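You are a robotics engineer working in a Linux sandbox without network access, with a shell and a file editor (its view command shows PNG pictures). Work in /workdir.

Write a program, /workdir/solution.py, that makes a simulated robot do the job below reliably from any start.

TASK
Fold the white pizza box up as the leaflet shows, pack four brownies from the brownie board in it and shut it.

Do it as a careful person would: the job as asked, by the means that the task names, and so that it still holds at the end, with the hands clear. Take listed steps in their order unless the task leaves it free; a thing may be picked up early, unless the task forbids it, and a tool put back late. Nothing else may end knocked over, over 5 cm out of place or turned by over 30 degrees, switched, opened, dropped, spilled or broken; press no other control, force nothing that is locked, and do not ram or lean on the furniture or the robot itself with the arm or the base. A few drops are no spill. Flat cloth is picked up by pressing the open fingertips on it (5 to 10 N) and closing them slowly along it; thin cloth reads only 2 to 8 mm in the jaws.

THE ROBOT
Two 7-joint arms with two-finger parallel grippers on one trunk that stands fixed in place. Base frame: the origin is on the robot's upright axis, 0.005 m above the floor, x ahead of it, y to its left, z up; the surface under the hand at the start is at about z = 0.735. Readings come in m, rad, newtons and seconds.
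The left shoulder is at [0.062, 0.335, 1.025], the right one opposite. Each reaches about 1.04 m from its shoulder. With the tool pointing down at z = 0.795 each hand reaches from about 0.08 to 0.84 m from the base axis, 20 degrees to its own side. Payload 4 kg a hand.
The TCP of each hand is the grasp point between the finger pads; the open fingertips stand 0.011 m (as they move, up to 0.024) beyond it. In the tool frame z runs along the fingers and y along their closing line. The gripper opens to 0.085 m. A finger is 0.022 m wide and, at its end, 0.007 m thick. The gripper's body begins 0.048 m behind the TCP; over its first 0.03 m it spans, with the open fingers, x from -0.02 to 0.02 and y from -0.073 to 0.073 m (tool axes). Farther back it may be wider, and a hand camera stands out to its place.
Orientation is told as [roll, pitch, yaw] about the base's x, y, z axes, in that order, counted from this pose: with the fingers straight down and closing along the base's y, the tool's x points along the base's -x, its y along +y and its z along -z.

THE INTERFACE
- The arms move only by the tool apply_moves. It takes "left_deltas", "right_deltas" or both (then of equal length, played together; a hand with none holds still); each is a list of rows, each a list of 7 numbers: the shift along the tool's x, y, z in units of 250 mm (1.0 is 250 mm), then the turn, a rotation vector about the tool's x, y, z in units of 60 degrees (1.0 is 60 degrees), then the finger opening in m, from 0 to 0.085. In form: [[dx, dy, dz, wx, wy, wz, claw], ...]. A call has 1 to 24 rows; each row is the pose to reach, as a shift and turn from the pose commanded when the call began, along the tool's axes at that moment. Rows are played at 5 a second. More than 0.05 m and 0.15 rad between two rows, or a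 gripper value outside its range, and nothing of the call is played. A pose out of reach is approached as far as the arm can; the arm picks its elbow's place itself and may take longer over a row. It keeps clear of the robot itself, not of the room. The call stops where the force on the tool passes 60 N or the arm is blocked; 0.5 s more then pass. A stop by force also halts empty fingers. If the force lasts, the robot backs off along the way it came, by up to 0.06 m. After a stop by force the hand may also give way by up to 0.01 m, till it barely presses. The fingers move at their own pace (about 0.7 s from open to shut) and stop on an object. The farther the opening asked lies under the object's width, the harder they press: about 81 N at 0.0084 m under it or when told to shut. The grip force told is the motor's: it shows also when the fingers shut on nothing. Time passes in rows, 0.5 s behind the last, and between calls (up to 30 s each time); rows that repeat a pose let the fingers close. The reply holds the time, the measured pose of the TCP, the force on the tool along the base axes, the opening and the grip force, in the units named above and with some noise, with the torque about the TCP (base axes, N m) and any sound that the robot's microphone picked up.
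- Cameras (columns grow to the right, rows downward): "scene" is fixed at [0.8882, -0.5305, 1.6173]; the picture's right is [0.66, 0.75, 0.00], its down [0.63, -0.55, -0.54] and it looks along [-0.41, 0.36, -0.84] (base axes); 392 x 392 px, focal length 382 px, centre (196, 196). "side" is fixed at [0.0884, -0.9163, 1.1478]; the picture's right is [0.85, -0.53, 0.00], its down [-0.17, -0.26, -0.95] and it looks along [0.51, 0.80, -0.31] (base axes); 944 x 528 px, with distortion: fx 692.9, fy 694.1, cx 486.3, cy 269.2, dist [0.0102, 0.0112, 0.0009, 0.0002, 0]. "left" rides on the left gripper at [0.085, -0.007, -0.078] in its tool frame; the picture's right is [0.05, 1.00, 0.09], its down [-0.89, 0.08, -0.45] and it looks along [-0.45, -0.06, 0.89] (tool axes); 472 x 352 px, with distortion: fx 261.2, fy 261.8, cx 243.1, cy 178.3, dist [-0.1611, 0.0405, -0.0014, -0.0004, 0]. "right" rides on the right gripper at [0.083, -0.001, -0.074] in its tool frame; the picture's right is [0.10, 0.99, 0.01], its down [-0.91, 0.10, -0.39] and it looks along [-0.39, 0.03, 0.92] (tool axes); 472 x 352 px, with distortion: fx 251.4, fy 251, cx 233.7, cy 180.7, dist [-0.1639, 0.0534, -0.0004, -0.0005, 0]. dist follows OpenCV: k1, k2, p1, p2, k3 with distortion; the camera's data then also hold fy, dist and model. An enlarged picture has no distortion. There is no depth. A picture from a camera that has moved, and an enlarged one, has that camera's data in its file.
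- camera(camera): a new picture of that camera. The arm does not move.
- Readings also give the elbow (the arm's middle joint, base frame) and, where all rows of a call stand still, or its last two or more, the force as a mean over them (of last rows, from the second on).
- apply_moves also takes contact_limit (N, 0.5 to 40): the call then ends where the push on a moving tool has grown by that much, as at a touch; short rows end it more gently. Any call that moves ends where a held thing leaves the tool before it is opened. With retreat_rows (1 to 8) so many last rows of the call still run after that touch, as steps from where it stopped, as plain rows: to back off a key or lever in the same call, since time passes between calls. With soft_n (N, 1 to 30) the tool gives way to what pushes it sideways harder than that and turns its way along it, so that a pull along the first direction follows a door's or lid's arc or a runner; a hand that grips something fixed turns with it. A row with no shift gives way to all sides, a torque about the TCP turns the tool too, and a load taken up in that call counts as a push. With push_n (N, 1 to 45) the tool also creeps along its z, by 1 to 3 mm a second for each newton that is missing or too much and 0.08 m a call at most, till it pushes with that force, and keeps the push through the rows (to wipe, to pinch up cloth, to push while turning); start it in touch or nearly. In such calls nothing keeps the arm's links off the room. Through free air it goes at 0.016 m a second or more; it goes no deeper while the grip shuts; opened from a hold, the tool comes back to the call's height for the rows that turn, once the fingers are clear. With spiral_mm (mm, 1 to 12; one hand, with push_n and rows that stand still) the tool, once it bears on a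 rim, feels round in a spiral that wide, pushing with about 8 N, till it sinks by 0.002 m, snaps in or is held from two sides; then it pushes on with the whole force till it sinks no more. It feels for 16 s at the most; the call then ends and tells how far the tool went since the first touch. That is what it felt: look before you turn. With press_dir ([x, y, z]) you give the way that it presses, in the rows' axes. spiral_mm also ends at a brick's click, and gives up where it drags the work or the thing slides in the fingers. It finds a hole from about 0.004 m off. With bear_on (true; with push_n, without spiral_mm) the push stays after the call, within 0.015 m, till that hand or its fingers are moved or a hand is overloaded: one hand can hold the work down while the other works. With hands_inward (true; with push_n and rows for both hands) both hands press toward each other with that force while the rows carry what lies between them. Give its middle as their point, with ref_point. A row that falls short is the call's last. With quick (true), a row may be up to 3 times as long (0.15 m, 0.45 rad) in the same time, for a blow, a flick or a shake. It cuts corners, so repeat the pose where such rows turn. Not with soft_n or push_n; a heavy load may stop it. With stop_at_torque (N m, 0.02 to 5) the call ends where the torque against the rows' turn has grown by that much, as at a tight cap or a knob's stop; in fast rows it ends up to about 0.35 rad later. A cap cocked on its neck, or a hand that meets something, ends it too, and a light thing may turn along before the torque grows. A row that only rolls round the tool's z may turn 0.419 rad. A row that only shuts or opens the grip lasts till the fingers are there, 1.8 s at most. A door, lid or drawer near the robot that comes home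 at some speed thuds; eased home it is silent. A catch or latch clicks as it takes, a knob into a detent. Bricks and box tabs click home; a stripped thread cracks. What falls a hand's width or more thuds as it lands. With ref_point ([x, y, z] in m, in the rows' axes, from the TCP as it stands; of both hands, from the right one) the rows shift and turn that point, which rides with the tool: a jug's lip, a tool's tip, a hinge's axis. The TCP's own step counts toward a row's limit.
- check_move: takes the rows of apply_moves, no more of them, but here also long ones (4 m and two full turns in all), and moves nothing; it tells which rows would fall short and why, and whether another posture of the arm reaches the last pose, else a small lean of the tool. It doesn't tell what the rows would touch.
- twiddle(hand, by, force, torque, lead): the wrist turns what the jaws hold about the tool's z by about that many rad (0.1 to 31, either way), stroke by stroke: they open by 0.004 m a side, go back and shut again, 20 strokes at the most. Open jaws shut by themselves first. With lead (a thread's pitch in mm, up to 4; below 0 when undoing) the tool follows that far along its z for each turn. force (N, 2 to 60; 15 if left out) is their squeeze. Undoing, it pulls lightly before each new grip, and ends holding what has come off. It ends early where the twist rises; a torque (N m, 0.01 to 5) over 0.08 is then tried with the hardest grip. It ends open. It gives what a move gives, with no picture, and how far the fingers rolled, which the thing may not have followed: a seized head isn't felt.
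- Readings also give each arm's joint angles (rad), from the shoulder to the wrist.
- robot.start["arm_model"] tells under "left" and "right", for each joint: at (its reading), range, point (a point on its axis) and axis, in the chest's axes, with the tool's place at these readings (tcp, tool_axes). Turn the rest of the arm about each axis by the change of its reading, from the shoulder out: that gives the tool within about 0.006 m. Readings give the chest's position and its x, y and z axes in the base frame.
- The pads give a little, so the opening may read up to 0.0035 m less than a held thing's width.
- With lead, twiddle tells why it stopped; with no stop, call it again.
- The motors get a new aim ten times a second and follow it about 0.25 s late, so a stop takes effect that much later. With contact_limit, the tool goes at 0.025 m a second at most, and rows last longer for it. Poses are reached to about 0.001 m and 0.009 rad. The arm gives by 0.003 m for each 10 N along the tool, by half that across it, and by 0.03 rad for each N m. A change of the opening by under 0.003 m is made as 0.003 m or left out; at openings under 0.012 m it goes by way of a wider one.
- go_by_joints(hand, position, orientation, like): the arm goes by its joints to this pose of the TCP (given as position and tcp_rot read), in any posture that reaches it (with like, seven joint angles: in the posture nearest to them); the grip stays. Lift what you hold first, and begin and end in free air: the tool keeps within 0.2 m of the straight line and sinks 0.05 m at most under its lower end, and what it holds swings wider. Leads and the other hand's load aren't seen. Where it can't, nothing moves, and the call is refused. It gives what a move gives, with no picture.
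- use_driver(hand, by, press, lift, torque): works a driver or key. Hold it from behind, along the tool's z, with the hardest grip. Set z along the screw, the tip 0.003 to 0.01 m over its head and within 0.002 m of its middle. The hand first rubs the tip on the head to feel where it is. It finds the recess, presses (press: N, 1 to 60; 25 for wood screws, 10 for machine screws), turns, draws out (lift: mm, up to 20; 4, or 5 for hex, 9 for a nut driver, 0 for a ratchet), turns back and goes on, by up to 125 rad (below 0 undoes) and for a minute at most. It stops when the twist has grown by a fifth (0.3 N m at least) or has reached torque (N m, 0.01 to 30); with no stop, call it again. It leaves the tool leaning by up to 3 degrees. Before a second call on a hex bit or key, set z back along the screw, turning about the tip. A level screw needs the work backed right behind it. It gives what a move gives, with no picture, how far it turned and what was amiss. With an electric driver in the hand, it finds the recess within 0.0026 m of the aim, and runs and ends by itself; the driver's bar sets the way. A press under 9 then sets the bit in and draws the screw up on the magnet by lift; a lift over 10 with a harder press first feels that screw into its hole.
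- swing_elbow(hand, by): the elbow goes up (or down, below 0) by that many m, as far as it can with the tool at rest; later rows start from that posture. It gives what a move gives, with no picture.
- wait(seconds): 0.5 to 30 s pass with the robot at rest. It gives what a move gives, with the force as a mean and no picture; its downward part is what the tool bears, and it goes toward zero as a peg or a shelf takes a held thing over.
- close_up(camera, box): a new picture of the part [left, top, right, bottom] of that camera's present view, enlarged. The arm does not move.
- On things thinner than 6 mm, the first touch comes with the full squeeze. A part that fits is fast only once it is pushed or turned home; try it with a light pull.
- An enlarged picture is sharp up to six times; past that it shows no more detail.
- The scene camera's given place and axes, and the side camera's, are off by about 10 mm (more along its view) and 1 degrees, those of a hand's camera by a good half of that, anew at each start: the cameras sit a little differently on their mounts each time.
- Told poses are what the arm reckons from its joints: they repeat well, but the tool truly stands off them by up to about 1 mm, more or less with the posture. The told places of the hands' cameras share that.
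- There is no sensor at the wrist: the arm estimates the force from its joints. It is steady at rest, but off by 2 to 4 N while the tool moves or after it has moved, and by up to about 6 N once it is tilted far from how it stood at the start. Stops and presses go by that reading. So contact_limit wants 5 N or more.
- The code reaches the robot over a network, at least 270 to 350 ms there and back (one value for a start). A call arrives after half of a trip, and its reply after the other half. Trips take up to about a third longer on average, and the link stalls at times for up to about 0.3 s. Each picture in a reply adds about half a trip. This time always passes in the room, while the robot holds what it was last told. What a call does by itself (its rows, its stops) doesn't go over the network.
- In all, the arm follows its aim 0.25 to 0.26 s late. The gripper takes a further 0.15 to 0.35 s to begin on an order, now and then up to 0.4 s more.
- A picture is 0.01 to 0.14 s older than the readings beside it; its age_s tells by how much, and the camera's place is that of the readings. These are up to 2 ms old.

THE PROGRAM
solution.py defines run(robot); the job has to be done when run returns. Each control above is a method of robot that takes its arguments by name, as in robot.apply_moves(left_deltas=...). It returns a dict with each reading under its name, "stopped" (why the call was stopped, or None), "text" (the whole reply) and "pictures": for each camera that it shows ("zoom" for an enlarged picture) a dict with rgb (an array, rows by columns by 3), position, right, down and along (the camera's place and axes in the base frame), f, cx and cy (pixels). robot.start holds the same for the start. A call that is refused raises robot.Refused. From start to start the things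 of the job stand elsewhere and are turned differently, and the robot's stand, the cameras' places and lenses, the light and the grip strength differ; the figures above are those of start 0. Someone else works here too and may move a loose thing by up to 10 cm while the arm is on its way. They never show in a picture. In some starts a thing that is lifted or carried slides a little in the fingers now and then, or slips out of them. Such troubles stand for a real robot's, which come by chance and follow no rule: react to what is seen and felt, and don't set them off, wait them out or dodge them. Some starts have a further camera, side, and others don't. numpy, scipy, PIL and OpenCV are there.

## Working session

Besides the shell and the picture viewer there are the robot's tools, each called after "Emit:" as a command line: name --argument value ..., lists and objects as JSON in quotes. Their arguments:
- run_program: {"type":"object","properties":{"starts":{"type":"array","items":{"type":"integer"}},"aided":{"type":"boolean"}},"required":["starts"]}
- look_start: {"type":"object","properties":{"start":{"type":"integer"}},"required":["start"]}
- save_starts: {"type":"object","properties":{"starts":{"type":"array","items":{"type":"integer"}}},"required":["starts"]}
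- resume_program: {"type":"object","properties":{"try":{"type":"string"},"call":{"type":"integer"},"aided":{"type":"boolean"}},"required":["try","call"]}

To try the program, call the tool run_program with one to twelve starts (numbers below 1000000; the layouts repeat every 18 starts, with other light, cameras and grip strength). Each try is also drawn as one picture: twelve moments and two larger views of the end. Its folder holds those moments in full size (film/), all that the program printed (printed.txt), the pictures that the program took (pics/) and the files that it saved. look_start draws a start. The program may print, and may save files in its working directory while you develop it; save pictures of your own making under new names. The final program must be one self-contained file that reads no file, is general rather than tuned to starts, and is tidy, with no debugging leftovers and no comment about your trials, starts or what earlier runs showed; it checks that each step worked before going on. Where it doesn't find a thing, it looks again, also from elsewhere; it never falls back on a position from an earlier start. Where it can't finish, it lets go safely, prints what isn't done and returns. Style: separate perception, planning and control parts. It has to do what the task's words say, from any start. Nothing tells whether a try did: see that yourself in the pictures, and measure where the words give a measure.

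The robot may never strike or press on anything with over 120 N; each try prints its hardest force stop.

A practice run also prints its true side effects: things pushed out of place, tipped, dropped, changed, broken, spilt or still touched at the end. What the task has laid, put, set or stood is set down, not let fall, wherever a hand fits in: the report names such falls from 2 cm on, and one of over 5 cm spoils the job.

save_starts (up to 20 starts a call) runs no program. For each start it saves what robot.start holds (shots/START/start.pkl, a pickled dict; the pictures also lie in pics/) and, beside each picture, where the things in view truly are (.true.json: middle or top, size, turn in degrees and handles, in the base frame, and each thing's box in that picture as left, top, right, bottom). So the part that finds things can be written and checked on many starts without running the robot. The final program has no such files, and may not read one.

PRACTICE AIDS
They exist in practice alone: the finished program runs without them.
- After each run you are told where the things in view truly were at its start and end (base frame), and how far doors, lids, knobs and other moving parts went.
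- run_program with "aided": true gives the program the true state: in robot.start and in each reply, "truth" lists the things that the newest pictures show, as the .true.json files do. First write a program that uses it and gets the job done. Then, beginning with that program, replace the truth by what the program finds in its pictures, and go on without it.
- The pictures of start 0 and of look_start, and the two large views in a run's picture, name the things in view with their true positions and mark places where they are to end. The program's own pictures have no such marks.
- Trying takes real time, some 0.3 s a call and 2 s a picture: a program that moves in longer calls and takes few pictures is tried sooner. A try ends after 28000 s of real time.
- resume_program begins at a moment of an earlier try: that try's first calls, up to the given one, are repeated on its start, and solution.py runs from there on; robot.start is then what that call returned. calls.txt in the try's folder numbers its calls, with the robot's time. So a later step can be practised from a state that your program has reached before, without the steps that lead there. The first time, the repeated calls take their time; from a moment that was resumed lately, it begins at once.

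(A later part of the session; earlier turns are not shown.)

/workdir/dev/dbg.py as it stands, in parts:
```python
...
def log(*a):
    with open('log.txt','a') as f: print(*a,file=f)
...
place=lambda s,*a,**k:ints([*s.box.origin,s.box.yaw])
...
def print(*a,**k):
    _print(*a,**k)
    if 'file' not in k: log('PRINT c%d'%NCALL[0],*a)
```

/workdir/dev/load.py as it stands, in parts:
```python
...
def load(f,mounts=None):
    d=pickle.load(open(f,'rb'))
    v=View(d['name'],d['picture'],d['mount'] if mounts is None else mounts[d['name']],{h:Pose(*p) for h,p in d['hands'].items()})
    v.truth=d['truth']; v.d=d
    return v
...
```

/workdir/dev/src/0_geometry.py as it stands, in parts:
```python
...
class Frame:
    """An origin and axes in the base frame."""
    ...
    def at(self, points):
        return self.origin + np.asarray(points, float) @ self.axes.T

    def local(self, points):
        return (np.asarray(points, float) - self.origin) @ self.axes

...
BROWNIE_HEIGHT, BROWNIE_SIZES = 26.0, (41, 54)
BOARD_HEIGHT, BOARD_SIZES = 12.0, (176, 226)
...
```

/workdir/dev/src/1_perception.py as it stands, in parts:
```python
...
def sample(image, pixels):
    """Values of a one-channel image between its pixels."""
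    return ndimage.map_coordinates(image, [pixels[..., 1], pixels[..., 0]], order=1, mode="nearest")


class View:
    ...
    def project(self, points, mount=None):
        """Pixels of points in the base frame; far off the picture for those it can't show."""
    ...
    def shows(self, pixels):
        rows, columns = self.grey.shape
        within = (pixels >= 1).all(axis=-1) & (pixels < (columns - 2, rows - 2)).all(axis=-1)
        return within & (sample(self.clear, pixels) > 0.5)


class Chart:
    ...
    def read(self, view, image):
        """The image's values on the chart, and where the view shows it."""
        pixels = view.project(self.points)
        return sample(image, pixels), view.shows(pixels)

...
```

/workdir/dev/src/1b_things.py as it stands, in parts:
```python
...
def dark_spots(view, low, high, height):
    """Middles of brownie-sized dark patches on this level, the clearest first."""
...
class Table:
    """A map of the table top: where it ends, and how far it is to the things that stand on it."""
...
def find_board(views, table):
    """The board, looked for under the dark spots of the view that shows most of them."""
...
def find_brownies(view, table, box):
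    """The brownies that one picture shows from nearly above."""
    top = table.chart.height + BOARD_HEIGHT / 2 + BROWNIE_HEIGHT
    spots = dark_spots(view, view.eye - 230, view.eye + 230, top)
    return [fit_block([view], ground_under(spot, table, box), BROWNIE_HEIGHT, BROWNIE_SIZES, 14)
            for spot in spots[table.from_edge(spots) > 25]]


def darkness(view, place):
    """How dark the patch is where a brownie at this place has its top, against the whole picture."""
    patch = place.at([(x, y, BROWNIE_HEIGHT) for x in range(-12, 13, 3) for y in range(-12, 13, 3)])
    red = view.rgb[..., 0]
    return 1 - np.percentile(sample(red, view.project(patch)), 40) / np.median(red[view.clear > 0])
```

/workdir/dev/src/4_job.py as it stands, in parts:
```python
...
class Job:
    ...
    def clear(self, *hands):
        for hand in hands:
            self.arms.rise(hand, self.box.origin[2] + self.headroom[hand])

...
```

```bash
cd /workdir && cat dev/src/4_job.py
```

```text
# -------------------------------------------------------------------------- the job

HOLDING_FORCE = 36.0
SEARCH_AREA = ((250, -300), (800, 500))


class Job:
    def __init__(self, robot):
        self.arms = Arms(robot)
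        self.box = self.table = None
        self.views = []
        self.marks = dict(FLAT_PARTS)
        self.headroom = {"left": 110, "right": 110}
        self.brownie_sizes = []
        self.extra_squeeze = 0.0

    # Looking

    def survey(self):
        """Finds the blank, corrects the cameras' mounts by it and maps the table."""
        arms, views = self.arms, []
        for hand in HANDS:
            arms.unwind(hand, survey_poses(hand)[1])
        for left, right in zip(*map(survey_poses, HANDS)):
            arms.travel(left=left, right=right)
            views += [arms.look(hand) for hand in HANDS]
        rough, _ = search_shape(views, FLAT_BLANK, *SEARCH_AREA, 740, range(-180, 180, 3))
        self.box, agreement = fit_shape(views, FLAT_BLANK, rough, (20, 12, 6, 3), 10, True)
        if agreement < 0.4:
            raise Failure("the flat box isn't found")
        for hand in HANDS:
            for height, swing, lean in ((170, 80, 0), (260, 0, 25), (170, -80, 0)):
                arms.travel(**{hand: hover_pose(hand, self.box.at((0, 40, 0)), height, swing, lean),
                               OTHER[hand]: rest_pose(OTHER[hand])})
                views.append(arms.look(hand))
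        self.box, agreement = fit_shape(views, FLAT_BLANK, self.box, (12, 6, 3), 10, True)
        if agreement < 0.75:
            raise Failure("the pictures of the flat box don't agree")
        self.feel_table()
        self.table = Table(views, self.box)
        self.table.board = find_board(views[2:6], self.table)

    def feel_table(self):
        pose = self.box.hand(0, 0, CARD, -60 - self.box.yaw)
        self.approach(left=pose, right=rest_pose("right"))
        self.arms.press("left", pose, 14)
        self.box = self.box.sub(0, 0, self.box.local(self.arms.pose("left").tips)[2] - CARD + PAD_GIVE)

    def locate(self):
        """Finds the box anew by the edges that are still where the blank has them, or by its rim."""
        shape = edges(*self.marks.values())
        for height in (225, 280, 250, 225):
            self.approach(**lookout_poses(self.box.at((0, 45, 0)), height))
            self.views = [self.arms.look(hand) for hand in HANDS]
            place, self.agreement = fit_shape(self.views, shape, self.box, (12, 6, 3))
            if self.agreement > 0.55:
                self.box = place
                return
            x, y, z = self.box.origin
            rough, _ = search_shape(self.views, shape, (x - 150, y - 150), (x + 150, y + 150), z,
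                                    self.box.yaw + np.arange(-42, 43, 3))
            place, agreement = fit_shape(self.views, shape, rough, (12, 6, 3))
            if agreement > 0.4:
                self.box = place
        raise Failure("the box isn't found again")

    # Common moves

    def clear(self, *hands):
        for hand in hands:
            self.arms.rise(hand, self.box.origin[2] + self.headroom[hand])

    def approach(self, **goals):
        """Brings hands over these poses, high enough to pass over the box."""
        self.clear(*goals)
        heights = {hand: self.box.local(goal.tips)[2] for hand, goal in goals.items()}
        self.arms.travel(**{hand: goal.shifted(UP * max(self.headroom[hand] - heights[hand], 0))
                            for hand, goal in goals.items()})

    def begin(self, work):
        """One hand holds the box down, the other is ready over its first pose."""
        holder = OTHER[work.hand]
        pose = pressing_pose(self.box, *best_stance(self.table, self.box, work))
        self.approach(**{work.hand: work.parts[0](self.box)[0].poses[0], holder: pose})
        self.arms.press(holder, pose, HOLDING_FORCE)

    def do(self, work, pinches=False):
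        """Does a work and looks at the box. With `pinches`, its first part has to end with card in the fingers."""
        self.begin(work)
        for part in work.parts:
            self.arms.play(work.hand, part(self.box))
            if pinches and part is work.parts[0]:
                self.expect_width(work.hand, CARD)
        self.clear(work.hand)
        self.locate()

    def expect_width(self, hand, width):
        if not -1.7 < self.arms.pose(hand).opening - width < 3:
            raise Failure("the card isn't between the fingers")

    def slide(self, grips, outline, goal):
        grip, places = sliding_way(self.table, grips, outline, self.box, goal)
        hand = grip.hand
        self.approach(**{hand: grip.pose(self.box, 26), OTHER[hand]: rest_pose(OTHER[hand])})
        self.arms.move(**{hand: [grip.pose(self.box, 26)]})
        self.arms.move(**{hand: [grip.pose(self.box)] * 4})
        self.expect_width(hand, grip.thickness)
        self.arms.move(20, **{hand: [grip.pose(place, height=19) for place in places] + [grip.pose(goal)]})
        self.arms.move(**{hand: [grip.pose(goal, 26)] * 4})
        self.box = goal
        self.locate()

    def let_go(self):
        """Opens the fingers a little and lifts both hands off the work."""
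        for hand in HANDS:
            pose = self.arms.pose(hand)
            self.arms.move(**{hand: [pose.opened(min(pose.opening + 14, 85) if pose.opening > 1 else 0)] * 3})
        if self.box is not None:
            self.clear(*HANDS)

    def attempt(self, step, *details, tries=3):
        """Does a step, and does it again from a fresh look if it fails."""
        for _ in range(tries - 1):
            try:
                return step(*details)
            except Failure as failure:
                print("Trying again: %s." % failure)
                self.let_go()
                if self.table is not None:
                    self.locate()
        return step(*details)

    # The leaflet's steps

    def raise_side(self, sides):
        side, work = best_side(self.table, self.box, sides)
        self.marks.pop(side, None)
        self.do(work)
        if side_angle(self.views, self.box, side) < 65:
            raise Failure("a side wall doesn't stand")
        return side

    def raise_sides(self):
        first = self.attempt(self.raise_side, BOTH)
        works = [side_work(-first, near_hand(-first), 90), ears_work(-1), ears_work(1), FRONT_WORK]
        goal = best_place(self.table, works, BLANK_OUTLINE, range(-115, -70, 10))
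        self.attempt(self.slide, side_grips(first), BLANK_OUTLINE, goal)
        self.attempt(self.raise_side, [-first])

    def fold_ears_of(self, side):
        self.do(ears_work(side))
        slope = side_angle(self.views, self.box, side)
        self.note = [slope] + [ear_angle(self.views, self.box, side, end, slope) for end in BOTH]

    def fold_ears(self):
        for side in BOTH:
            self.attempt(self.fold_ears_of, side)

    def fold_front(self):
        del self.marks["front"]
        self.do(FRONT_WORK._replace(parts=FRONT_WORK.parts[:1]))
        self.arms.heard = ""
        self.do(FRONT_WORK._replace(parts=FRONT_WORK.parts[1:]))
        if "click" not in self.arms.heard:
            raise Failure("the tabs haven't clicked in")
        self.marks.update(TRAY_PARTS)

    def raise_lid(self):
        works = [LID_WORK, wing_work(-1), wing_work(1), FLAP_WORK, PACKING_WORK, SHUTTING_WORK]
        goal = best_place(self.table, works, TRAY_OUTLINE, range(-40, 25, 10))
        self.attempt(self.slide, TRAY_GRIPS, TRAY_OUTLINE, goal)
        del self.marks["lid"]
        self.headroom["left"] = 225
        self.attempt(self.do, LID_WORK, True)

    def fold_wing(self, side):
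        self.do(wing_work(side), pinches=True)
        self.note = wing_angle(self.views, self.box, side)

    def fold_lid_flaps(self):
        for side in BOTH:
            self.attempt(self.fold_wing, side)
        self.attempt(self.do, FLAP_WORK, True)

    # The brownies

    def sort_brownies(self):
        """The free berths, the brownies that lie in the others, and those that lie astray in the box."""
        self.locate()
        free, packed, astray = list(BERTHS), [], []
        for brownie in find_brownies(self.views[1], self.table, self.box):
            spot = self.box.local(brownie.place.origin)[:2]
            berths = [berth for berth in free if np.abs(spot - berth).max() < 12]
            if berths:
                free.remove(berths[0])
                packed.append(brownie)
            elif (np.abs(spot) < (SIDE_X, END_Y)).all():
                astray.append(brownie)
        return free, packed, astray

    def seek_brownies(self):
        """The brownies outside the box, looked for over the board and then round it."""
        board = self.table.board.place.origin
        between = (board + self.box.origin) / 2
        for spot in (board, between, between + (100, 0, 0), board - (0, 120, 0)):
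            self.approach(right=Frame(spot, -15).hand(0, -55, 190, 90, 85, 12, -90), left=rest_pose("left"))
            found = [brownie for brownie in find_brownies(self.arms.look("right"), self.table, self.box)
                     if (np.abs(self.box.local(brownie.place.origin)[:2]) > (SIDE_X, END_Y)).any()]
            if found:
                self.brownie_sizes += [brownie.size for brownie in found]
                return found
        raise Failure("no brownie is found")

    def close_in(self, brownie):
        """Hovers right over a brownie and gives its place as seen from there."""
        hover = brownie_pose(brownie.place, BROWNIE_HEIGHT + 12, 85)
        self.approach(right=hover, left=rest_pose("left"))
        self.arms.move(20, right=[hover])
        view = self.arms.look("right")
        seen = fit_block([view], brownie.place.origin, BROWNIE_HEIGHT, BROWNIE_SIZES, 14)
        place = Frame(seen.place.origin, brownie.place.yaw + wrap(seen.place.yaw - brownie.place.yaw, 90))
        self.note = (brownie, Block(place, seen.size), darkness(view, place))
        if darkness(view, place) < 0.3 or apart(place, brownie.place, 25) > 10:
            raise Failure("the brownie isn't where it was")
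        return place

    def take(self, place, size):
        """Closes the fingers in small steps till they hold the soft brownie, and gives their opening."""
        self.arms.move(right=[brownie_pose(place, BROWNIE_HEIGHT + 8, size + 15)] * 3)
        self.arms.move(12, right=[brownie_pose(place, 0, size + 15)])
        for squeeze in np.array([-8.6, -2.4, 0.8, 4.0, 7.2, 10.4]) + self.extra_squeeze:
            self.arms.move(right=[brownie_pose(place, 0, size - squeeze)] * 2)
            if squeeze > 3 and self.arms.grip("right") > (2.5 if squeeze > 6 else 4.0):
                self.arms.wait(0.5)
                if self.arms.grip("right") > 2.2:
                    break
        return size - squeeze

    def expect_held(self, place, height):
        self.note = darkness(self.arms.look("right"), place.sub(0, 0, height))
        if self.note < 0.3:
            raise Failure("the brownie isn't in the fingers")

    def pack_one(self, brownie, berth):
        size = np.median(self.brownie_sizes) + 2.5
        place = self.close_in(brownie)
        opening = self.take(place, size)
        height = self.box.origin[2] + CARD + 60 - place.origin[2]
        self.arms.move(10, right=[brownie_pose(place, height, opening)])
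        self.expect_held(place, height)
        strokes = laying_strokes(self.box, berth, opening)
        self.arms.move(25, right=free_way("right", self.arms.commanded["right"], strokes[0].poses[0]))
        self.expect_held(self.box.sub(*berth, CARD), 60)
        self.arms.play("right", strokes)
        self.arms.move(right=[self.arms.commanded["right"].opened(size + 6)] * 3)
        self.clear("right")

    def pack(self):
        for _ in range(12):
            free, packed, astray = self.sort_brownies()
            if not free:
                return
            try:
                self.pack_one(best_grasp(self.table, astray or self.seek_brownies(), packed), free[0])
            except Failure as failure:
                print("Trying again: %s." % failure)
                self.let_go()
        raise Failure("not all four brownies are in the box")

    def shut(self):
        turns = shutting_turns(self.box)
        self.approach(**{hand: stroke.poses[0] for hand, stroke in turns[:2]})
        for hand, stroke in turns:
            self.arms.play(hand, [stroke])
        self.arms.move(left=[self.box.hand(0, 110, 35, 0)])
        self.locate()
```

```bash
cd /workdir && cat runs/050_start10/log.txt | cut -c1-220 | head -120
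```

```text
c27 t59 v12 survey 560,70,730,-117 e(-0.1 -0.6 0.4 -0.1) 
c32 t74 v12 begin 0,1,35 e(0.4 -1.5 0.4 -0.1) 
c39 t96 v12 play l w60.0 e(0.4 -1.5 0.4 -0.1) LS=82
c45 t107 v14 locate 1.00 e(0.5 -0.9 0.4 -0.3) 
c54 t129 v16 locate 1.00 e(0.2 -1.7 0.4 -0.1) 
c54 t129 v16 slide 561,109,730,-95 e(0.2 -1.7 0.4 -0.1) 
c58 t141 v16 begin 3,2,38 e(0.1 -0.8 0.4 -0.1) 
c65 t164 v16 play r w60.0 e(-0.9 -0.8 0.4 -0.1) RS=82
c70 t174 v18 locate 0.97 e(0.2 -1.9 0.4 -0.3) 
c74 t186 v18 begin 0,1,33 e(0.1 -0.9 0.4 -0.3) 
c78 t198 v18 play l w0.0 e(0.1 -0.9 0.4 -0.3) LFE=93 LS=69
c82 t210 v18 play l w0.0 e(0.1 -0.9 0.4 -0.3) LBE=93
c85 t215 v18 play l w0.0 e(0.1 -0.9 0.4 -0.3) LS=82
c90 t225 v20 locate 0.98 e(-0.2 -2.0 0.4 -0.3) 
c90 t225 v20 fold_ears_of [80, 13, 13] e(-0.2 -2.0 0.4 -0.3) 
c94 t237 v20 begin 3,2,35 e(-0.2 -2.0 0.4 -0.3) 
c98 t249 v20 play r w0.0 e(-0.2 -2.0 0.4 -0.3) RFE=93 RS=69
c102 t262 v20 play r w0.0 e(-0.2 -2.0 0.4 -0.3) RBE=92
c105 t268 v20 play r w0.0 e(-0.2 -2.0 0.4 -0.3) RS=82
c110 t278 v22 locate 0.84 e(0.2 -2.0 0.4 -0.3) 
c110 t278 v22 fold_ears_of [80, 22, 16] e(0.2 -2.0 0.4 -0.3) 
c114 t289 v22 begin 4,2,36 e(0.2 -2.0 0.4 -0.3) 
c124 t311 v22 play r w50.3 e(-0.8 -1.1 0.4 -0.3) FW=36 WT=35
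c129 t320 v24 locate 0.91 e(0.2 -2.5 0.4 -0.2) 
c133 t331 v24 begin 2,0,38 e(0.2 -2.5 0.4 -0.2) 
c154 t367 v24 play r w9.1 e(0.2 -1.5 0.4 -0.2) FW=89 IW=109 LFE=89 LS=88 RFE=89 RS=88 WT=71
  ! c159 click, click
c160 t375 v24 play r w0.0 e(0.2 -1.5 0.4 -0.2) IW=98 WT=80
c165 t384 v26 locate 0.91 e(0.2 -2.4 0.4 -0.2) 
c175 t410 v28 locate 0.99 e(-0.4 -0.8 0.4 -0.0) 
c175 t410 v28 slide 472,52,730,-10 e(-0.4 -0.8 0.4 -0.0) 
c179 t422 v28 begin 0,0,34 e(-0.4 -0.8 0.4 -0.0) 
c186 t438 v28 play l w2.9 e(-0.4 -0.8 0.4 -0.0) L=80
c190 t447 v28 play l w40.1 e(-0.4 -0.8 0.4 -0.0) LF=4
c195 t457 v30 locate 0.99 e(-0.8 -0.3 0.4 -0.1) L=36
c199 t468 v30 begin 0,2,33 e(-0.8 -0.3 0.4 -0.1) BW=35
c201 t472 v30 play l w2.9 e(-0.8 -0.3 0.4 -0.1) 
c204 t485 v30 play l w24.9 e(-0.8 -0.3 0.4 -0.1) LF=0
c209 t500 v30 play l w6.1 e(0.2 -0.1 0.4 -0.1) LLW=171
c210 t502 v30 play l w62.9 e(0.2 -0.1 0.4 -0.1) 
c214 t511 v32 locate 0.98 e(-0.2 -0.4 0.4 0.4) L=41 LLW=91
c214 t511 v32 fold_wing 129 e(-0.2 -0.4 0.4 0.4) 
c218 t523 v32 begin 0,2,34 e(-0.2 -0.4 0.4 0.4) 
c220 t527 v32 play l w2.9 e(-0.2 -0.4 0.4 0.4) 
c223 t540 v32 play l w24.9 e(-0.2 -0.4 0.4 0.4) 
c228 t553 v32 play l w5.1 e(-1.1 -0.5 0.4 0.4) L=36 RLW=172
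c229 t556 v32 play l w61.9 e(-1.1 -0.5 0.4 0.4) 
c233 t564 v34 locate 0.99 e(-0.1 -0.1 0.4 0.3) L=40 RLW=91
c233 t564 v34 fold_wing 90 e(-0.1 -0.1 0.4 0.3) 
c237 t575 v34 begin 0,1,33 e(-0.1 -0.1 0.4 0.3) 
c239 t579 v34 play l w2.9 e(-0.1 -0.1 0.4 0.3) 
c242 t586 v34 play l w30.0 e(-0.1 -0.1 0.4 0.3) LF=49
c247 t595 v36 locate 0.98 e(-0.7 -0.1 0.4 0.3) 
c250 t597 v38 locate 0.99 e(-0.7 -0.0 0.4 0.3) 
c255 t606 v40 close_in (-1,0,15 y0 s47.8/50 t0)(-1,1,15 y1 s47.8/50 t0) d0.34 e(-0.7 -0.0 0.4 0.3) 
c264 t621 v40 take sq10.3 f3.6 (0,0,15 y0 s50.8/50 t0) e(-0.7 -0.0 0.4 0.3) 
c266 t623 v41 expect_held d0.55 f3.0 (0,0,15 y0 s0.0/50 t0) e(-0.7 -0.0 0.4 0.3) 
c268 t628 v42 expect_held d0.62 f2.8 (0,0,16 y0 s0.0/50 t0) e(-0.7 -0.0 0.4 0.3) 
  ! c269 stopped in row 4 (right hand): the held thing left the tool; the commanded pose is now the measured one 
c271 t633 v42 play r w40.5 e(-0.7 -0.0 0.4 0.3) 
c276 t640 v44 locate 0.96 e(-0.7 0.1 0.4 0.4) 
PRINT c279 Trying again: the brownie isn't where it was.
c285 t656 v47 locate 0.96 e(-0.6 0.2 0.4 0.4) 
PRINT c288 Trying again: the brownie isn't where it was.
c294 t671 v50 locate 0.96 e(-0.6 0.1 0.4 0.4) 
PRINT c297 Trying again: the brownie isn't where it was.
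c303 t687 v53 locate 0.96 e(-0.7 0.0 0.4 0.4) 
PRINT c306 Trying again: the brownie isn't where it was.
c312 t702 v56 locate 0.96 e(-0.8 -0.1 0.4 0.4) 
PRINT c315 Trying again: the brownie isn't where it was.
c321 t718 v59 locate 0.96 e(-0.8 0.2 0.4 0.4) 
PRINT c324 Trying again: the brownie isn't where it was.
c330 t733 v62 locate 0.95 e(-1.0 -0.1 0.4 0.4) 
PRINT c333 Trying again: the brownie isn't where it was.
c339 t748 v65 locate 0.96 e(-0.8 -0.1 0.4 -0.4) 
PRINT c342 Trying again: the brownie isn't where it was.
c348 t763 v68 locate 0.94 e(-1.0 -0.3 0.4 -0.4) 
PRINT c351 Trying again: the brownie isn't where it was.
c357 t778 v71 locate 0.96 e(-0.9 0.0 0.4 -0.5) L=38
PRINT c360 Trying again: the brownie isn't where it was.
c366 t793 v74 locate 0.96 e(-1.0 -0.1 0.4 -0.4) 
PRINT c369 Trying again: the brownie isn't where it was.
PRINT c372 FAILED not all four brownies are in the box
Traceback (most recent call last):
  File "solution.py", line 1572, in run
    j.attempt(j.survey); j.raise_sides(); j.fold_ears(); j.fold_front(); j.raise_lid(); j.fold_lid_flaps(); j.pack(); j.shut()
                                                                                                            ~~~~~~^^
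  File "solution.py", line 1491, in pack
    raise Failure("not all four brownies are in the box")
<run_path>.Failure: not all four brownies are in the box

END BW=35 FW=89 IW=98 L=38 LBE=93 LF=49 LFE=89 LLW=91 LS=88 RBE=92 RFE=89 RLW=91 RS=88 WT=80
```

```bash
cd /workdir && cat runs/050_start6/log.txt | cut -c1-220; cat dev/load.py dev/show.py
```

```text
c27 t58 v12 survey 449,120,749,-92 e(0.5 -0.5 0.4 -0.4) 
c32 t71 v12 begin -2,-2,37 e(0.5 -0.5 0.4 -0.4) 
c39 t93 v12 play l w60.5 e(0.5 -0.5 0.4 -0.4) LBE=-4 LFE=-4 LS=83
c45 t105 v14 locate 0.95 e(-0.4 0.2 0.4 -0.6) 
c54 t126 v16 locate 1.00 e(-0.2 -0.1 0.4 -0.3) 
c54 t126 v16 slide 501,190,749,-105 e(-0.2 -0.1 0.4 -0.3) 
c58 t137 v16 begin -1,-1,37 e(-0.2 -0.1 0.4 -0.3) 
c65 t159 v16 play r w60.1 e(-0.2 -0.1 0.4 -0.3) RS=82
c70 t168 v18 locate 0.98 e(0.6 -0.0 0.4 -0.2) 
c75 t181 v18 begin -1,0,36 e(0.6 -0.0 0.4 -0.2) 
c79 t193 v18 play l w0.0 e(0.6 -0.0 0.4 -0.2) LFE=95 LS=66
c83 t205 v18 play l w0.0 e(0.6 -0.0 0.4 -0.2) LBE=92
c86 t210 v18 play l w0.0 e(0.6 -0.0 0.4 -0.2) LS=83
c92 t221 v20 locate 0.98 e(0.6 0.1 0.4 -0.2) 
c92 t221 v20 fold_ears_of [82, 97, 91] e(0.6 0.1 0.4 -0.2) 
c96 t231 v20 begin 0,-1,36 e(0.6 0.1 0.4 -0.2) 
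c100 t243 v20 play r w0.0 e(0.6 0.1 0.4 -0.2) RFE=92 RS=70
c104 t254 v20 play r w0.0 e(0.6 0.1 0.4 -0.2) RBE=92
c107 t259 v20 play r w0.0 e(0.6 0.1 0.4 -0.2) RS=83
c112 t268 v22 locate 0.98 e(0.9 -0.1 0.4 -0.2) 
c112 t268 v22 fold_ears_of [80, 97, 97] e(0.9 -0.1 0.4 -0.2) 
c116 t278 v22 begin 0,0,36 e(0.9 -0.1 0.4 -0.2) 
c126 t299 v22 play r w50.4 e(0.9 -0.1 0.4 -0.2) FW=36 WT=37
c131 t307 v24 locate 0.91 e(-0.4 -1.6 0.4 -0.5) 
c135 t316 v24 begin 1,-2,35 e(-0.4 -1.6 0.4 -0.5) 
c156 t350 v24 play r w20.4 e(-0.4 -1.6 0.4 -0.5) FW=88 IW=61 LFE=89 LS=90 RFE=89 RS=90 WT=96
c162 t358 v24 play r w0.0 e(-0.4 -1.6 0.4 -0.5) FW=51 IW=45 LFE=93 RFE=93 WT=75
c167 t366 v26 locate 0.91 e(-0.3 -1.5 0.4 -0.4) IW=34 LS=83 RS=83 WT=57
PRINT c167 FAILED the tabs haven't clicked in
Traceback (most recent call last):
  File "solution.py", line 1572, in run
    j.attempt(j.survey); j.raise_sides(); j.fold_ears(); j.fold_front(); j.raise_lid(); j.fold_lid_flaps(); j.pack(); j.shut()
                                                         ~~~~~~~~~~~~^^
  File "solution.py", line 1388, in fold_front
    raise Failure("the tabs haven't clicked in")
<run_path>.Failure: the tabs haven't clicked in

END FW=51 IW=34 LBE=92 LFE=93 LS=83 RBE=92 RFE=93 RS=83 WT=57
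import pickle,glob,json,time,sys,os
exec(''.join(open(f).read() for f in sorted(glob.glob('/workdir/dev/src/*.py'))))
np.set_printoptions(suppress=True,precision=1,linewidth=200)
def load(f,mounts=None):
    d=pickle.load(open(f,'rb'))
    v=View(d['name'],d['picture'],d['mount'] if mounts is None else mounts[d['name']],{h:Pose(*p) for h,p in d['hands'].items()})
    v.truth=d['truth']; v.d=d
    return v
def grid(ims,cols,out='/workdir/pics/m.png'):
    H=max(i.shape[0] for i in ims);W=max(i.shape[1] for i in ims)
    M=np.zeros((H*((len(ims)+cols-1)//cols),W*cols,3),np.uint8)
    for k,i in enumerate(ims):
        i=np.clip(i,0,255).astype(np.uint8); i=i if i.ndim==3 else i[...,None]
        M[k//cols*H:k//cols*H+i.shape[0],k%cols*W:k%cols*W+i.shape[1]]=i
    cv2.imwrite(out,M[...,::-1])
def tables():
    out={}
    for s,(d,o,yaw) in pickle.load(open('/workdir/dev/tables.pkl','rb')).items():
        t=Table.__new__(Table); t.__dict__.update(d); t.chart=Chart.__new__(Chart); t.chart.__dict__.update(d['chart'])
        t.edges=[Frame(*e) for e in d['edges']]; t.board=Block(Frame(*d['board'][:2]),d['board'][2]); out[s]=(t,Frame(o,yaw))
    return out
exec(open('/workdir/dev/load.py').read())
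# usage: show.py cols scale run:idx,idx ...
ims=[]
for a in sys.argv[3:]:
    r,ks=a.split(':')
    for k in ks.split(','):
        fs=sorted(glob.glob('runs/%s/v*.pkl'%r.replace('_','_start'))); d=pickle.load(open(fs[int(k)],'rb')); im=np.array(d['picture']['rgb'],np.uint8)
        im=cv2.resize(im,None,fx=float(sys.argv[2]),fy=float(sys.argv[2]),interpolation=cv2.INTER_CUBIC)
        cv2.putText(im,r+':'+k,(3,12),0,0.4,(0,255,0)); ims.append(im)
grid(ims,int(sys.argv[1]))
```

```bash
cd /workdir && python3 dev/show.py 3 1 050_10:36,37,38,39,40,41,42,43,44 && ls runs/050_start6 runs/050_start6/film | head -70 && grep -n "" runs/050_start6/calls.txt | sed -n 130,165p | cut -c1-200
```

```text
runs/050_start6:
calls.txt
film
film.png
log.txt
pics
printed.txt
solution.py
v000.pkl
v001.pkl
v002.pkl
v003.pkl
v004.pkl
v005.pkl
v006.pkl
v007.pkl
v008.pkl
v009.pkl
v010.pkl
v011.pkl
v012.pkl
v013.pkl
v014.pkl
v015.pkl
v016.pkl
v017.pkl
v018.pkl
v019.pkl
v020.pkl
v021.pkl
v022.pkl
v023.pkl
v024.pkl
v025.pkl

runs/050_start6/film:
00_0s.png
01_23s.png
02_54s.png
03_73s.png
04_91s.png
05_111s.png
06_144s.png
07_179s.png
08_214s.png
09_256s.png
10_324s.png
11_367s.png
130:130 307.3 s camera
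131:131 307.7 s camera
132:132 312.2 s apply_moves
133:133 313.6 s apply_moves
134:134 315.2 s apply_moves
135:135 316.6 s apply_moves
136:136 318.5 s apply_moves
137:137 320.3 s apply_moves
138:138 322.0 s apply_moves
139:139 323.6 s apply_moves
140:140 325.2 s apply_moves
141:141 326.4 s apply_moves
142:142 327.5 s apply_moves
143:143 328.7 s apply_moves
144:144 332.1 s apply_moves
145:145 333.2 s apply_moves
146:146 335.1 s apply_moves
147:147 336.5 s apply_moves
148:148 337.9 s apply_moves
149:149 339.2 s apply_moves
150:150 340.6 s apply_moves
151:151 342.9 s apply_moves
152:152 344.2 s apply_moves
153:153 346.1 s apply_moves
154:154 347.5 s apply_moves
155:155 348.9 s apply_moves
156:156 350.2 s apply_moves
157:157 351.8 s apply_moves
158:158 353.1 s apply_moves
159:159 354.9 s apply_moves
160:160 356.1 s apply_moves
161:161 357.1 s apply_moves
162:162 358.0 s apply_moves
163:163 359.8 s apply_moves
164:164 362.0 s apply_moves
165:165 366.4 s apply_moves
```

View /workdir/pics/m.png

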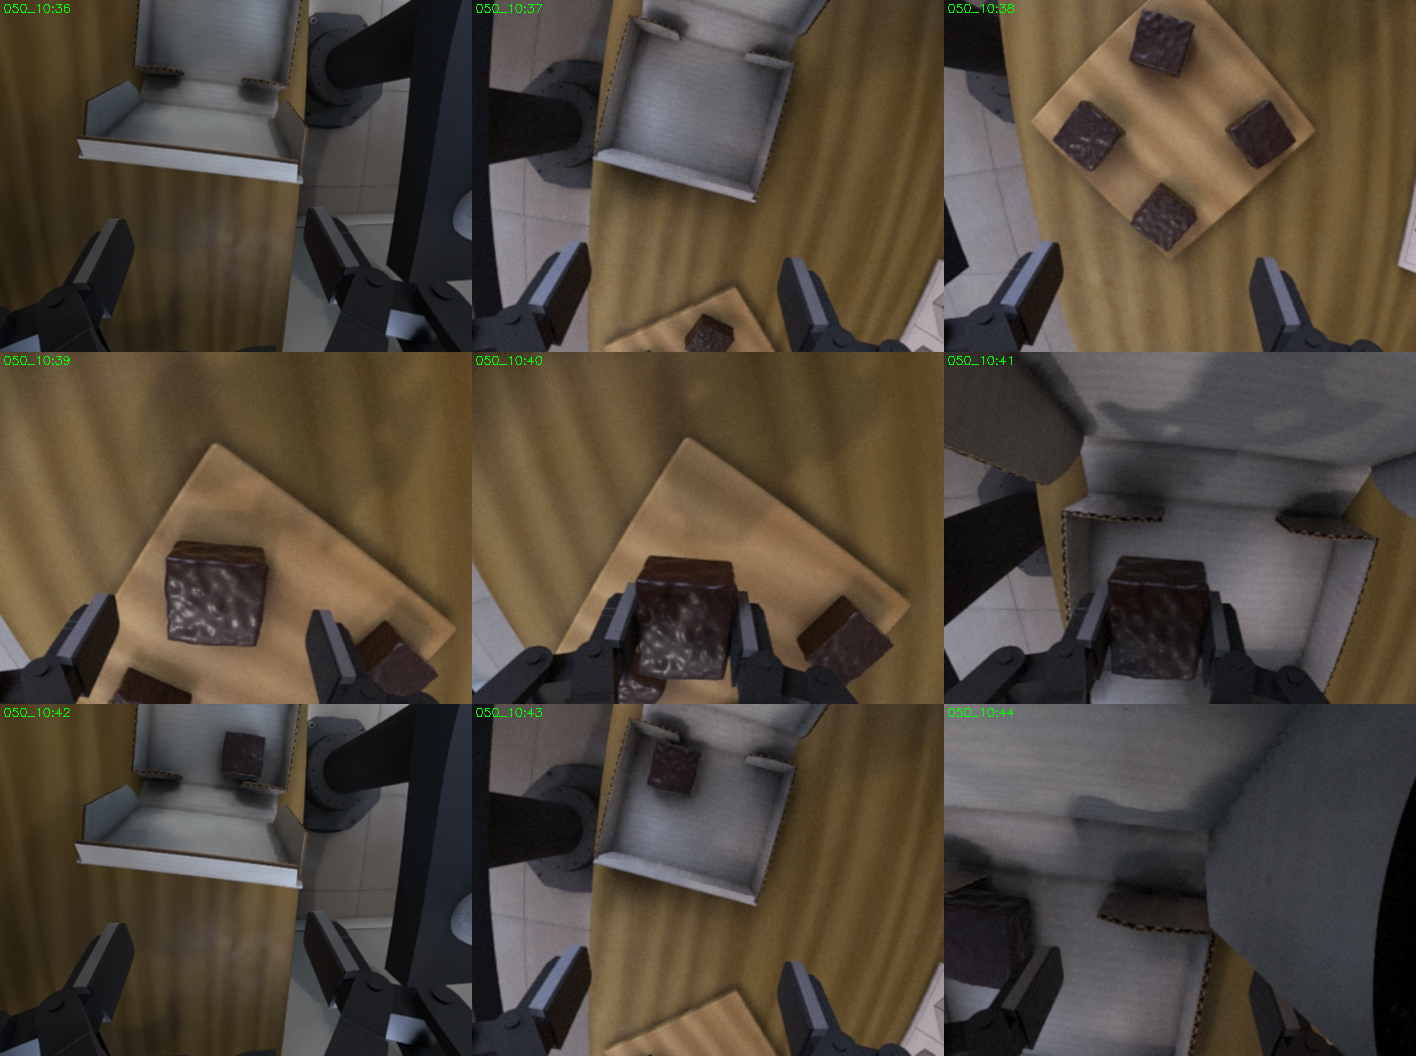

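```bash
cd /workdir && cat > dev/t_br.py <<'EOF'
exec(open('/workdir/dev/load.py').read())
def rebuild(run):
    fs=sorted(glob.glob('runs/%s/v*.pkl'%run))
    last=[pickle.load(open(f,'rb')) for f in fs[12:14]]
    mounts={d['name']:d['mount'] for d in last}
    views=[load(f,mounts) for f in fs[:12]]
    box=Frame(*last[0]['box'])
    t=Table(views,box); t.board=find_board(views[2:6],t)
    return fs,t
if __name__=='__main__':
  for run in ['050_start0','050_start1','050_start10']:
    fs,t=rebuild(run)
    for f in fs[34:46]:
        v=load(f); box=Frame(*v.d['box'])
        print(run,f[-8:],v.name,v.d['who'][:4],'clear %.2f'%v.clear.mean())
        if v.name=='right' and 'sort_brownies' in v.d['who']:
            top = t.chart.height + BOARD_HEIGHT / 2 + BROWNIE_HEIGHT
            sp=dark_spots(v, v.eye - 230, v.eye + 230, top)
            print('   spots',box.local(sp)[:,:2].tolist())
            for b in find_brownies(v,t,box): print('   ',box.local(b.place.origin),b.size,darkness(v,b.place))
EOF
python3 dev/t_br.py
```

```text
050_start0 v034.pkl left ['locate', 'g', 'do', 'attempt'] clear 0.87
050_start0 v035.pkl right ['locate', 'g', 'do', 'attempt'] clear 0.88
050_start0 v036.pkl left ['locate', 'g', 'sort_brownies', 'pack'] clear 0.87
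050_start0 v037.pkl right ['locate', 'g', 'sort_brownies', 'pack'] clear 0.88
   spots [[-242.31480611812106, -141.32793909561997], [-230.2050356951828, -210.2725071217069], [-265.8423600826868, -7.378492644936739], [-196.95308387878904, -64.31940609127237], [-71.46888766921104, -50.40119853296488], [-73.70178817732798, 54.79867863103589], [76.9106352470025, 52.82436602909913], [74.16586583166266, -47.15796361397638]]
    [-69.2 -48.1   3. ] 50.11111111111111 0.47753274
    [-68.7  49.4   3. ] 51.93333333333333 0.4692573
    [65.  49.1  3. ] 52.388888888888886 0.4690296
    [ 69.2 -50.9   3. ] 43.733333333333334 0.47005224
050_start0 v038.pkl right ['close_in', 'g', 'pack_one', 'pack'] clear 0.88
050_start0 v039.pkl left ['locate', 'g', 'sort_brownies', 'pack'] clear 0.87
050_start0 v040.pkl right ['locate', 'g', 'sort_brownies', 'pack'] clear 0.88
   spots [[-242.28761716951914, -140.18883519518778], [-230.19110642617204, -209.1357309036683], [-266.13502406354627, -4.264955084183336], [-198.53538216074767, -65.50455350394276], [-73.29126857989237, 53.93543985400169], [-71.424214801525, -49.29495349112067], [77.32077235823384, 51.93216142797193], [74.21115974668686, -46.0797271846148]]
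    [-72.6  53.7   3. ] 42.82222222222222 0.4575587
    [-72.5 -51.8   3. ] 43.27777777777778 0.49341428
    [70.8 54.7  3. ] 41.0 0.5219989
    [ 70.1 -51.6   3. ] 43.27777777777778 0.47502148
050_start0 v041.pkl right ['close_in', 'g', 'pack_one', 'pack'] clear 0.88
050_start0 v042.pkl left ['locate', 'g', 'sort_brownies', 'pack'] clear 0.87
050_start0 v043.pkl right ['locate', 'g', 'sort_brownies', 'pack'] clear 0.88
   spots [[-242.3815476864093, -144.09482971003774], [-231.0019856495647, -209.10640996963153], [-266.86484782628713, -4.221429757578365], [-197.6642266499907, -63.172884606587104], [-72.17186893781533, -49.32845771922843], [-73.99808171970399, 53.90266620604551], [76.61315487804647, 51.83980157247549], [73.46476624691326, -46.17084911931081]]
    [-68.4 -47.2   3. ] 51.477777777777774 0.50086284
    [-69.3  50.3   3. ] 49.199999999999996 0.4713208
    [69.6 53.3  3. ] 43.733333333333334 0.49120957
    [ 69.9 -51.2   3. ] 42.82222222222222 0.4798457
050_start0 v044.pkl right ['close_in', 'g', 'pack_one', 'pack'] clear 0.88
050_start0 v045.pkl left ['locate', 'g', 'sort_brownies', 'pack'] clear 0.87
050_start1 v034.pkl left ['locate', 'g', 'do', 'fold_wing'] clear 0.84
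050_start1 v035.pkl right ['locate', 'g', 'do', 'fold_wing'] clear 0.86
050_start1 v036.pkl left ['locate', 'g', 'do', 'fold_wing'] clear 0.84
050_start1 v037.pkl right ['locate', 'g', 'do', 'fold_wing'] clear 0.86
050_start1 v038.pkl left ['locate', 'g', 'do', 'attempt'] clear 0.84
050_start1 v039.pkl right ['locate', 'g', 'do', 'attempt'] clear 0.86
050_start1 v040.pkl left ['locate', 'g', 'sort_brownies', 'pack'] clear 0.84
050_start1 v041.pkl right ['locate', 'g', 'sort_brownies', 'pack'] clear 0.86
   spots [[-176.05416972869824, -262.79487704432427], [-114.47601790481123, -129.22792298025075], [-67.69178958980174, -48.01686473712066], [20.04085923733475, -100.92227400474042]]
    [-69.4 -56.9   3. ] 51.02222222222222 0.5027813
    [  -4.3 -108.    -0. ] 50.11111111111111 0.19044507
050_start1 v042.pkl right ['close_in', 'g', 'pack_one', 'pack'] clear 0.86
050_start1 v043.pkl left ['locate', 'g', 'sort_brownies', 'pack'] clear 0.84
050_start1 v044.pkl right ['locate', 'g', 'sort_brownies', 'pack'] clear 0.86
   spots [[-176.13611219424132, -263.24789799655525], [-113.26298264751043, -127.16347720931014], [-69.17536085651368, -38.482692341256396], [20.090602975339113, -101.53495400703923]]
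    [-67.4 -56.    3. ] 52.84444444444444 0.49467134
    [  -5.3 -107.8   -0. ] 49.65555555555555 0.18864393
050_start1 v045.pkl right ['close_in', 'g', 'pack_one', 'pack'] clear 0.86
050_start10 v034.pkl left ['locate', 'g', 'do', 'attempt'] clear 0.81
050_start10 v035.pkl right ['locate', 'g', 'do', 'attempt'] clear 0.88
050_start10 v036.pkl left ['locate', 'g', 'sort_brownies', 'pack'] clear 0.81
050_start10 v037.pkl right ['locate', 'g', 'sort_brownies', 'pack'] clear 0.88
   spots [[-232.69096327728533, -190.0645751062552], [-273.818736607034, 36.22839045152967], [92.51806839526493, -256.9905470349628], [-124.27330957288923, -3.673555029552898], [-40.38252826955376, -96.16321289634327]]
    [  96.2 -260.7   12. ] 46.922222222222224 0.5162505
    [ -67.1 -105.    -0. ] 44.18888888888889 0.15034515
050_start10 v038.pkl right ['seek_brownies', 'pack', 'run', '<module>'] clear 0.88
050_start10 v039.pkl right ['close_in', 'g', 'pack_one', 'pack'] clear 0.88
050_start10 v040.pkl right ['expect_held', 'g', 'pack_one', 'pack'] clear 0.84
050_start10 v041.pkl right ['expect_held', 'g', 'pack_one', 'pack'] clear 0.83
050_start10 v042.pkl left ['locate', 'g', 'sort_brownies', 'pack'] clear 0.80
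050_start10 v043.pkl right ['locate', 'g', 'sort_brownies', 'pack'] clear 0.88
   spots [[-232.0979632740945, -200.65920669806832], [-22.79234870769745, 34.566556582620905], [-127.44194475799623, -4.78394591111213], [-141.7550551898313, -60.23784450955238], [-260.88880803175874, 36.007409574992195], [75.237686079034, 54.418817907523376]]
    [-33.9  36.9   3. ] 48.28888888888889 0.6282573
    [66.1 50.5  3. ] 49.65555555555555 0.52461475
050_start10 v044.pkl right ['close_in', 'g', 'pack_one', 'pack'] clear 0.87
050_start10 v045.pkl left ['locate', 'g', 'sort_brownies', 'pack'] clear 0.81
```

```bash
cd /workdir && python3 dev/show.py 3 1 050_0:36,37,38 050_1:40,41,42 && grep -n "empty" -B3 -A3 runs/050_start0/printed.txt | head -20; grep -n "^c2[4-9]\|PRINT\|!" runs/050_start0/log.txt | head -40 | cut -c1-200
```

```text
1:
numpy/_core/fromnumeric.py:3860: RuntimeWarning: Mean of empty slice.
2-  return _methods._mean(a, axis=axis, dtype=dtype,
3-
numpy/_core/_methods.py:144: RuntimeWarning: invalid value encountered in scalar divide
4-  ret = ret.dtype.type(ret / rcount)
1:c27 t58 v12 survey 529,41,735,9 e(0.5 0.6 0.8 -0.1) 
26:  ! c146 stopped in row 3 (right hand): the held thing left the tool; the commanded pose is now the measured one 
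28:  ! c159 click, click
52:c241 t562 v34 play l w2.8 e(0.8 -0.1 0.8 -0.1) BW=33 LF=0
53:c244 t570 v34 play l w29.9 e(0.8 -0.1 0.8 -0.1) LF=48
54:c249 t578 v36 locate 0.99 e(0.7 -0.3 0.8 -0.0) 
55:c252 t581 v38 locate 0.99 e(0.8 -0.3 0.8 -0.0) 
56:PRINT c255 Trying again: the brownie isn't where it was.
57:c261 t596 v41 locate 0.99 e(0.6 -0.0 0.8 -0.1) 
58:PRINT c264 Trying again: the brownie isn't where it was.
59:c270 t610 v44 locate 0.99 e(0.4 -0.1 0.8 -0.1) 
60:PRINT c273 Trying again: the brownie isn't where it was.
61:c279 t623 v47 locate 0.99 e(0.7 -0.1 0.8 -0.1) 
62:PRINT c282 Trying again: the brownie isn't where it was.
63:c288 t638 v50 locate 1.00 e(0.6 -0.1 0.8 -0.1) 
64:PRINT c291 Trying again: the brownie isn't where it was.
65:c297 t651 v53 locate 1.00 e(0.6 -0.0 0.8 -0.1) 
66:PRINT c300 Trying again: the brownie isn't where it was.
68:PRINT c309 Trying again: the brownie isn't where it was.
70:PRINT c318 Trying again: the brownie isn't where it was.
72:PRINT c327 Trying again: the brownie isn't where it was.
74:PRINT c336 Trying again: the brownie isn't where it was.
76:PRINT c345 Trying again: the brownie isn't where it was.
78:PRINT c354 Trying again: the brownie isn't where it was.
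79:PRINT c357 FAILED not all four brownies are in the box
```

View /workdir/pics/m.png

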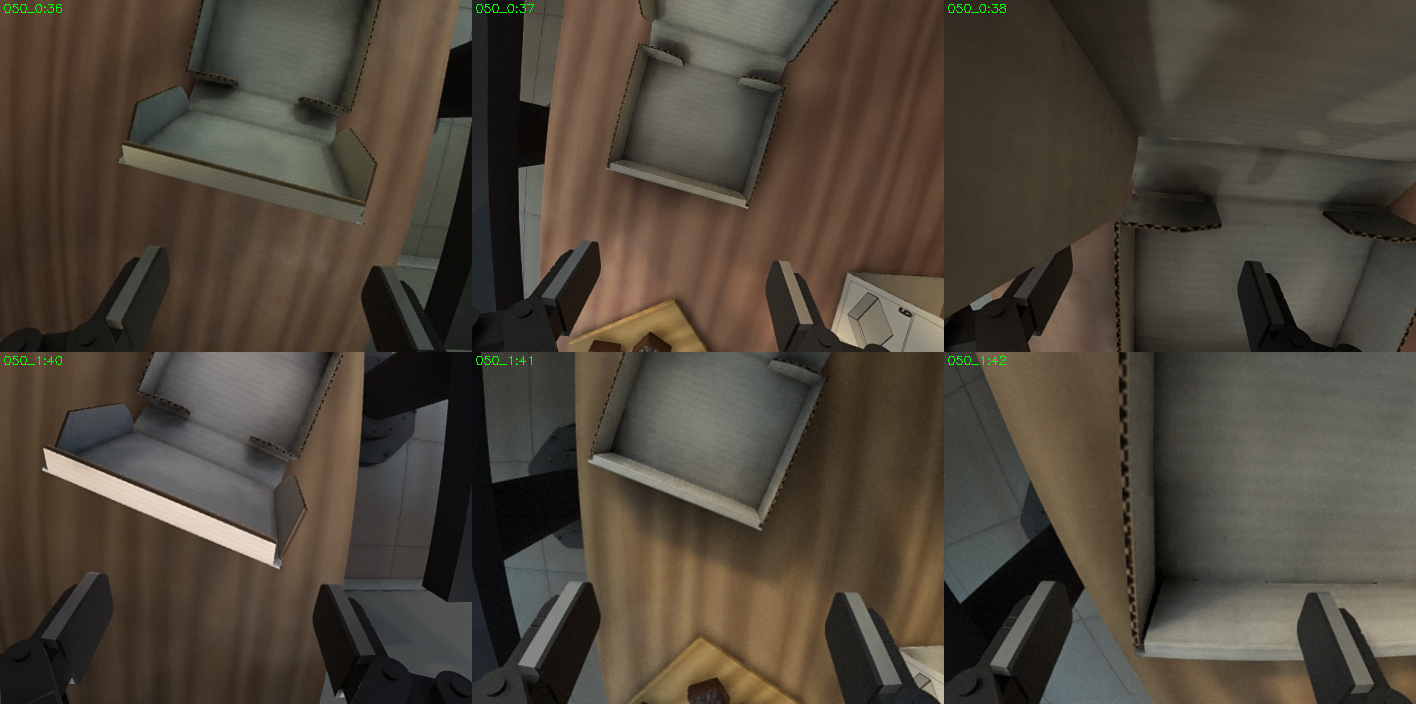

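```bash
cd /workdir && for d in runs/04* runs/050*; do n=$(ls $d/v*.pkl 2>/dev/null | wc -l); [ $n -gt 0 ] && echo -n "$d:$n "; done; echo; cat > dev/t_col.py <<'EOF'
exec(open('/workdir/dev/load.py').read())
for run in sorted(glob.glob('runs/04[6-9]*')+glob.glob('runs/05*')):
    fs=sorted(glob.glob(run+'/v*.pkl'))
    if not fs: continue
    card={};br={}
    for f in fs:
        try: v=load(f)
        except Exception as e: break
        if v.name!='right': continue
        for t in v.truth:
            c=np.array(t.get('centre',[0,0,0]))*1000
            if t['name']=='brownie': P=Frame(c+[0,0,t['size'][2]*500],t['yaw']); D=br
            elif t['name']=='white pizza box': P=Frame(c,t['yaw']); D=card
            else: continue
            px=v.project(P.at([(x,y,0) for x in range(-12,13,3) for y in range(-12,13,3)]))
            if v.shows(px).all():
                rgb=np.array([sample(v.rgb[...,k],px) for k in range(3)])
                D.setdefault(v.name,[]).append([np.median(np.log((rgb[0]+6)/(rgb[1]+6))),np.median(sample(v.warmth,px)),np.median(rgb[0])/np.median(v.rgb[...,0])])
    if 'right' in br and 'right' in card:
        c=np.array(card['right']);b=np.array(br['right']); m=np.median(c,0)
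        print(run,'card RG %.2f [%.2f %.2f] RB %.2f [%.2f %.2f]'%(m[0],*(np.percentile(c[:,0],(0,100))-m[0]),m[1],*(np.percentile(c[:,1],(0,100))-m[1])),'| brownie n%d RG %.2f %.2f RB %.2f %.2f red %.2f %.2f'%(len(b),*(np.percentile(b[:,0],(0,50))-m[0]),*(np.percentile(b[:,1],(0,50))-m[1]),*np.percentile(b[:,2],(50,100))))
EOF
python3 dev/t_col.py
```

```text
runs/047_start18:16 runs/047_start19:16 runs/047_start23:16 runs/047_start25:16 runs/047_start26:16 runs/047_start27:16 runs/047_start28:16 runs/047_start29:16 runs/047_start31:16 runs/047_start32:16 runs/047_start33:16 runs/047_start35:16 runs/048_start0:26 runs/048_start1:36 runs/048_start13:36 runs/048_start5:36 runs/050_start0:72 runs/050_start1:76 runs/050_start10:75 runs/050_start6:26 
runs/047_start18 card RG 0.01 [-0.01 0.01] RB 0.01 [-0.02 0.03] | brownie n15 RG 0.09 0.16 RB 0.04 0.19 red 0.49 0.59
runs/047_start19 card RG 0.08 [-0.01 0.01] RB 0.17 [-0.03 0.03] | brownie n17 RG 0.06 0.18 RB -0.07 0.21 red 0.42 0.52
runs/047_start23 card RG -0.07 [-0.00 0.00] RB -0.02 [-0.00 0.01] | brownie n16 RG 0.07 0.15 RB -0.02 0.16 red 0.41 0.63
runs/047_start25 card RG 0.12 [-0.02 0.00] RB 0.13 [-0.02 0.00] | brownie n18 RG 0.04 0.12 RB -0.05 0.10 red 0.45 0.79
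runs/047_start26 card RG 0.02 [-0.02 0.00] RB -0.00 [-0.04 0.00] | brownie n16 RG 0.05 0.13 RB -0.01 0.14 red 0.44 0.53
runs/047_start27 card RG 0.03 [-0.01 0.01] RB 0.07 [-0.06 0.01] | brownie n16 RG 0.08 0.19 RB 0.05 0.21 red 0.45 0.67
runs/047_start28 card RG 0.03 [-0.01 0.00] RB 0.06 [-0.02 0.01] | brownie n16 RG 0.04 0.15 RB -0.11 0.15 red 0.45 0.64
runs/047_start29 card RG 0.09 [-0.00 0.00] RB 0.15 [-0.00 0.01] | brownie n16 RG 0.10 0.18 RB 0.08 0.15 red 0.41 0.66
runs/047_start31 card RG 0.01 [-0.00 0.00] RB 0.09 [-0.00 0.02] | brownie n18 RG 0.05 0.14 RB -0.02 0.13 red 0.40 0.55
runs/047_start32 card RG 0.00 [-0.01 0.01] RB 0.00 [-0.02 0.01] | brownie n16 RG 0.08 0.17 RB 0.01 0.14 red 0.46 0.54
runs/047_start33 card RG 0.07 [-0.01 0.01] RB 0.13 [-0.03 0.02] | brownie n16 RG 0.10 0.20 RB 0.06 0.20 red 0.37 0.51
runs/047_start35 card RG 0.01 [-0.01 0.00] RB 0.10 [-0.01 0.01] | brownie n16 RG 0.09 0.16 RB 0.02 0.17 red 0.40 0.54
runs/048_start0 card RG 0.03 [-0.00 0.00] RB 0.13 [-0.01 0.01] | brownie n7 RG 0.05 0.13 RB 0.04 0.11 red 0.55 0.64
runs/048_start1 card RG -0.01 [-0.01 0.02] RB 0.06 [-0.02 0.02] | brownie n26 RG 0.06 0.16 RB 0.02 0.10 red 0.42 0.50
runs/048_start13 card RG -0.03 [-0.00 0.00] RB 0.09 [-0.02 0.01] | brownie n26 RG 0.04 0.15 RB -0.03 0.12 red 0.48 0.74
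runs/048_start5 card RG 0.07 [-0.01 0.00] RB 0.13 [-0.01 0.00] | brownie n19 RG 0.02 0.11 RB -0.07 0.02 red 0.45 0.67
runs/050_start0 card RG 0.02 [-0.00 0.02] RB 0.13 [-0.01 0.03] | brownie n7 RG 0.05 0.14 RB 0.04 0.12 red 0.55 0.65
runs/050_start1 card RG -0.01 [-0.01 0.01] RB 0.06 [-0.02 0.03] | brownie n28 RG 0.06 0.15 RB 0.02 0.14 red 0.48 0.54
runs/050_start10 card RG 0.02 [-0.01 0.03] RB -0.04 [-0.01 0.05] | brownie n25 RG 0.11 0.22 RB 0.12 0.23 red 0.41 0.73
runs/050_start6 card RG -0.07 [-0.01 0.00] RB -0.09 [-0.02 0.00] | brownie n23 RG 0.05 0.16 RB 0.00 0.15 red 0.51 0.71
```

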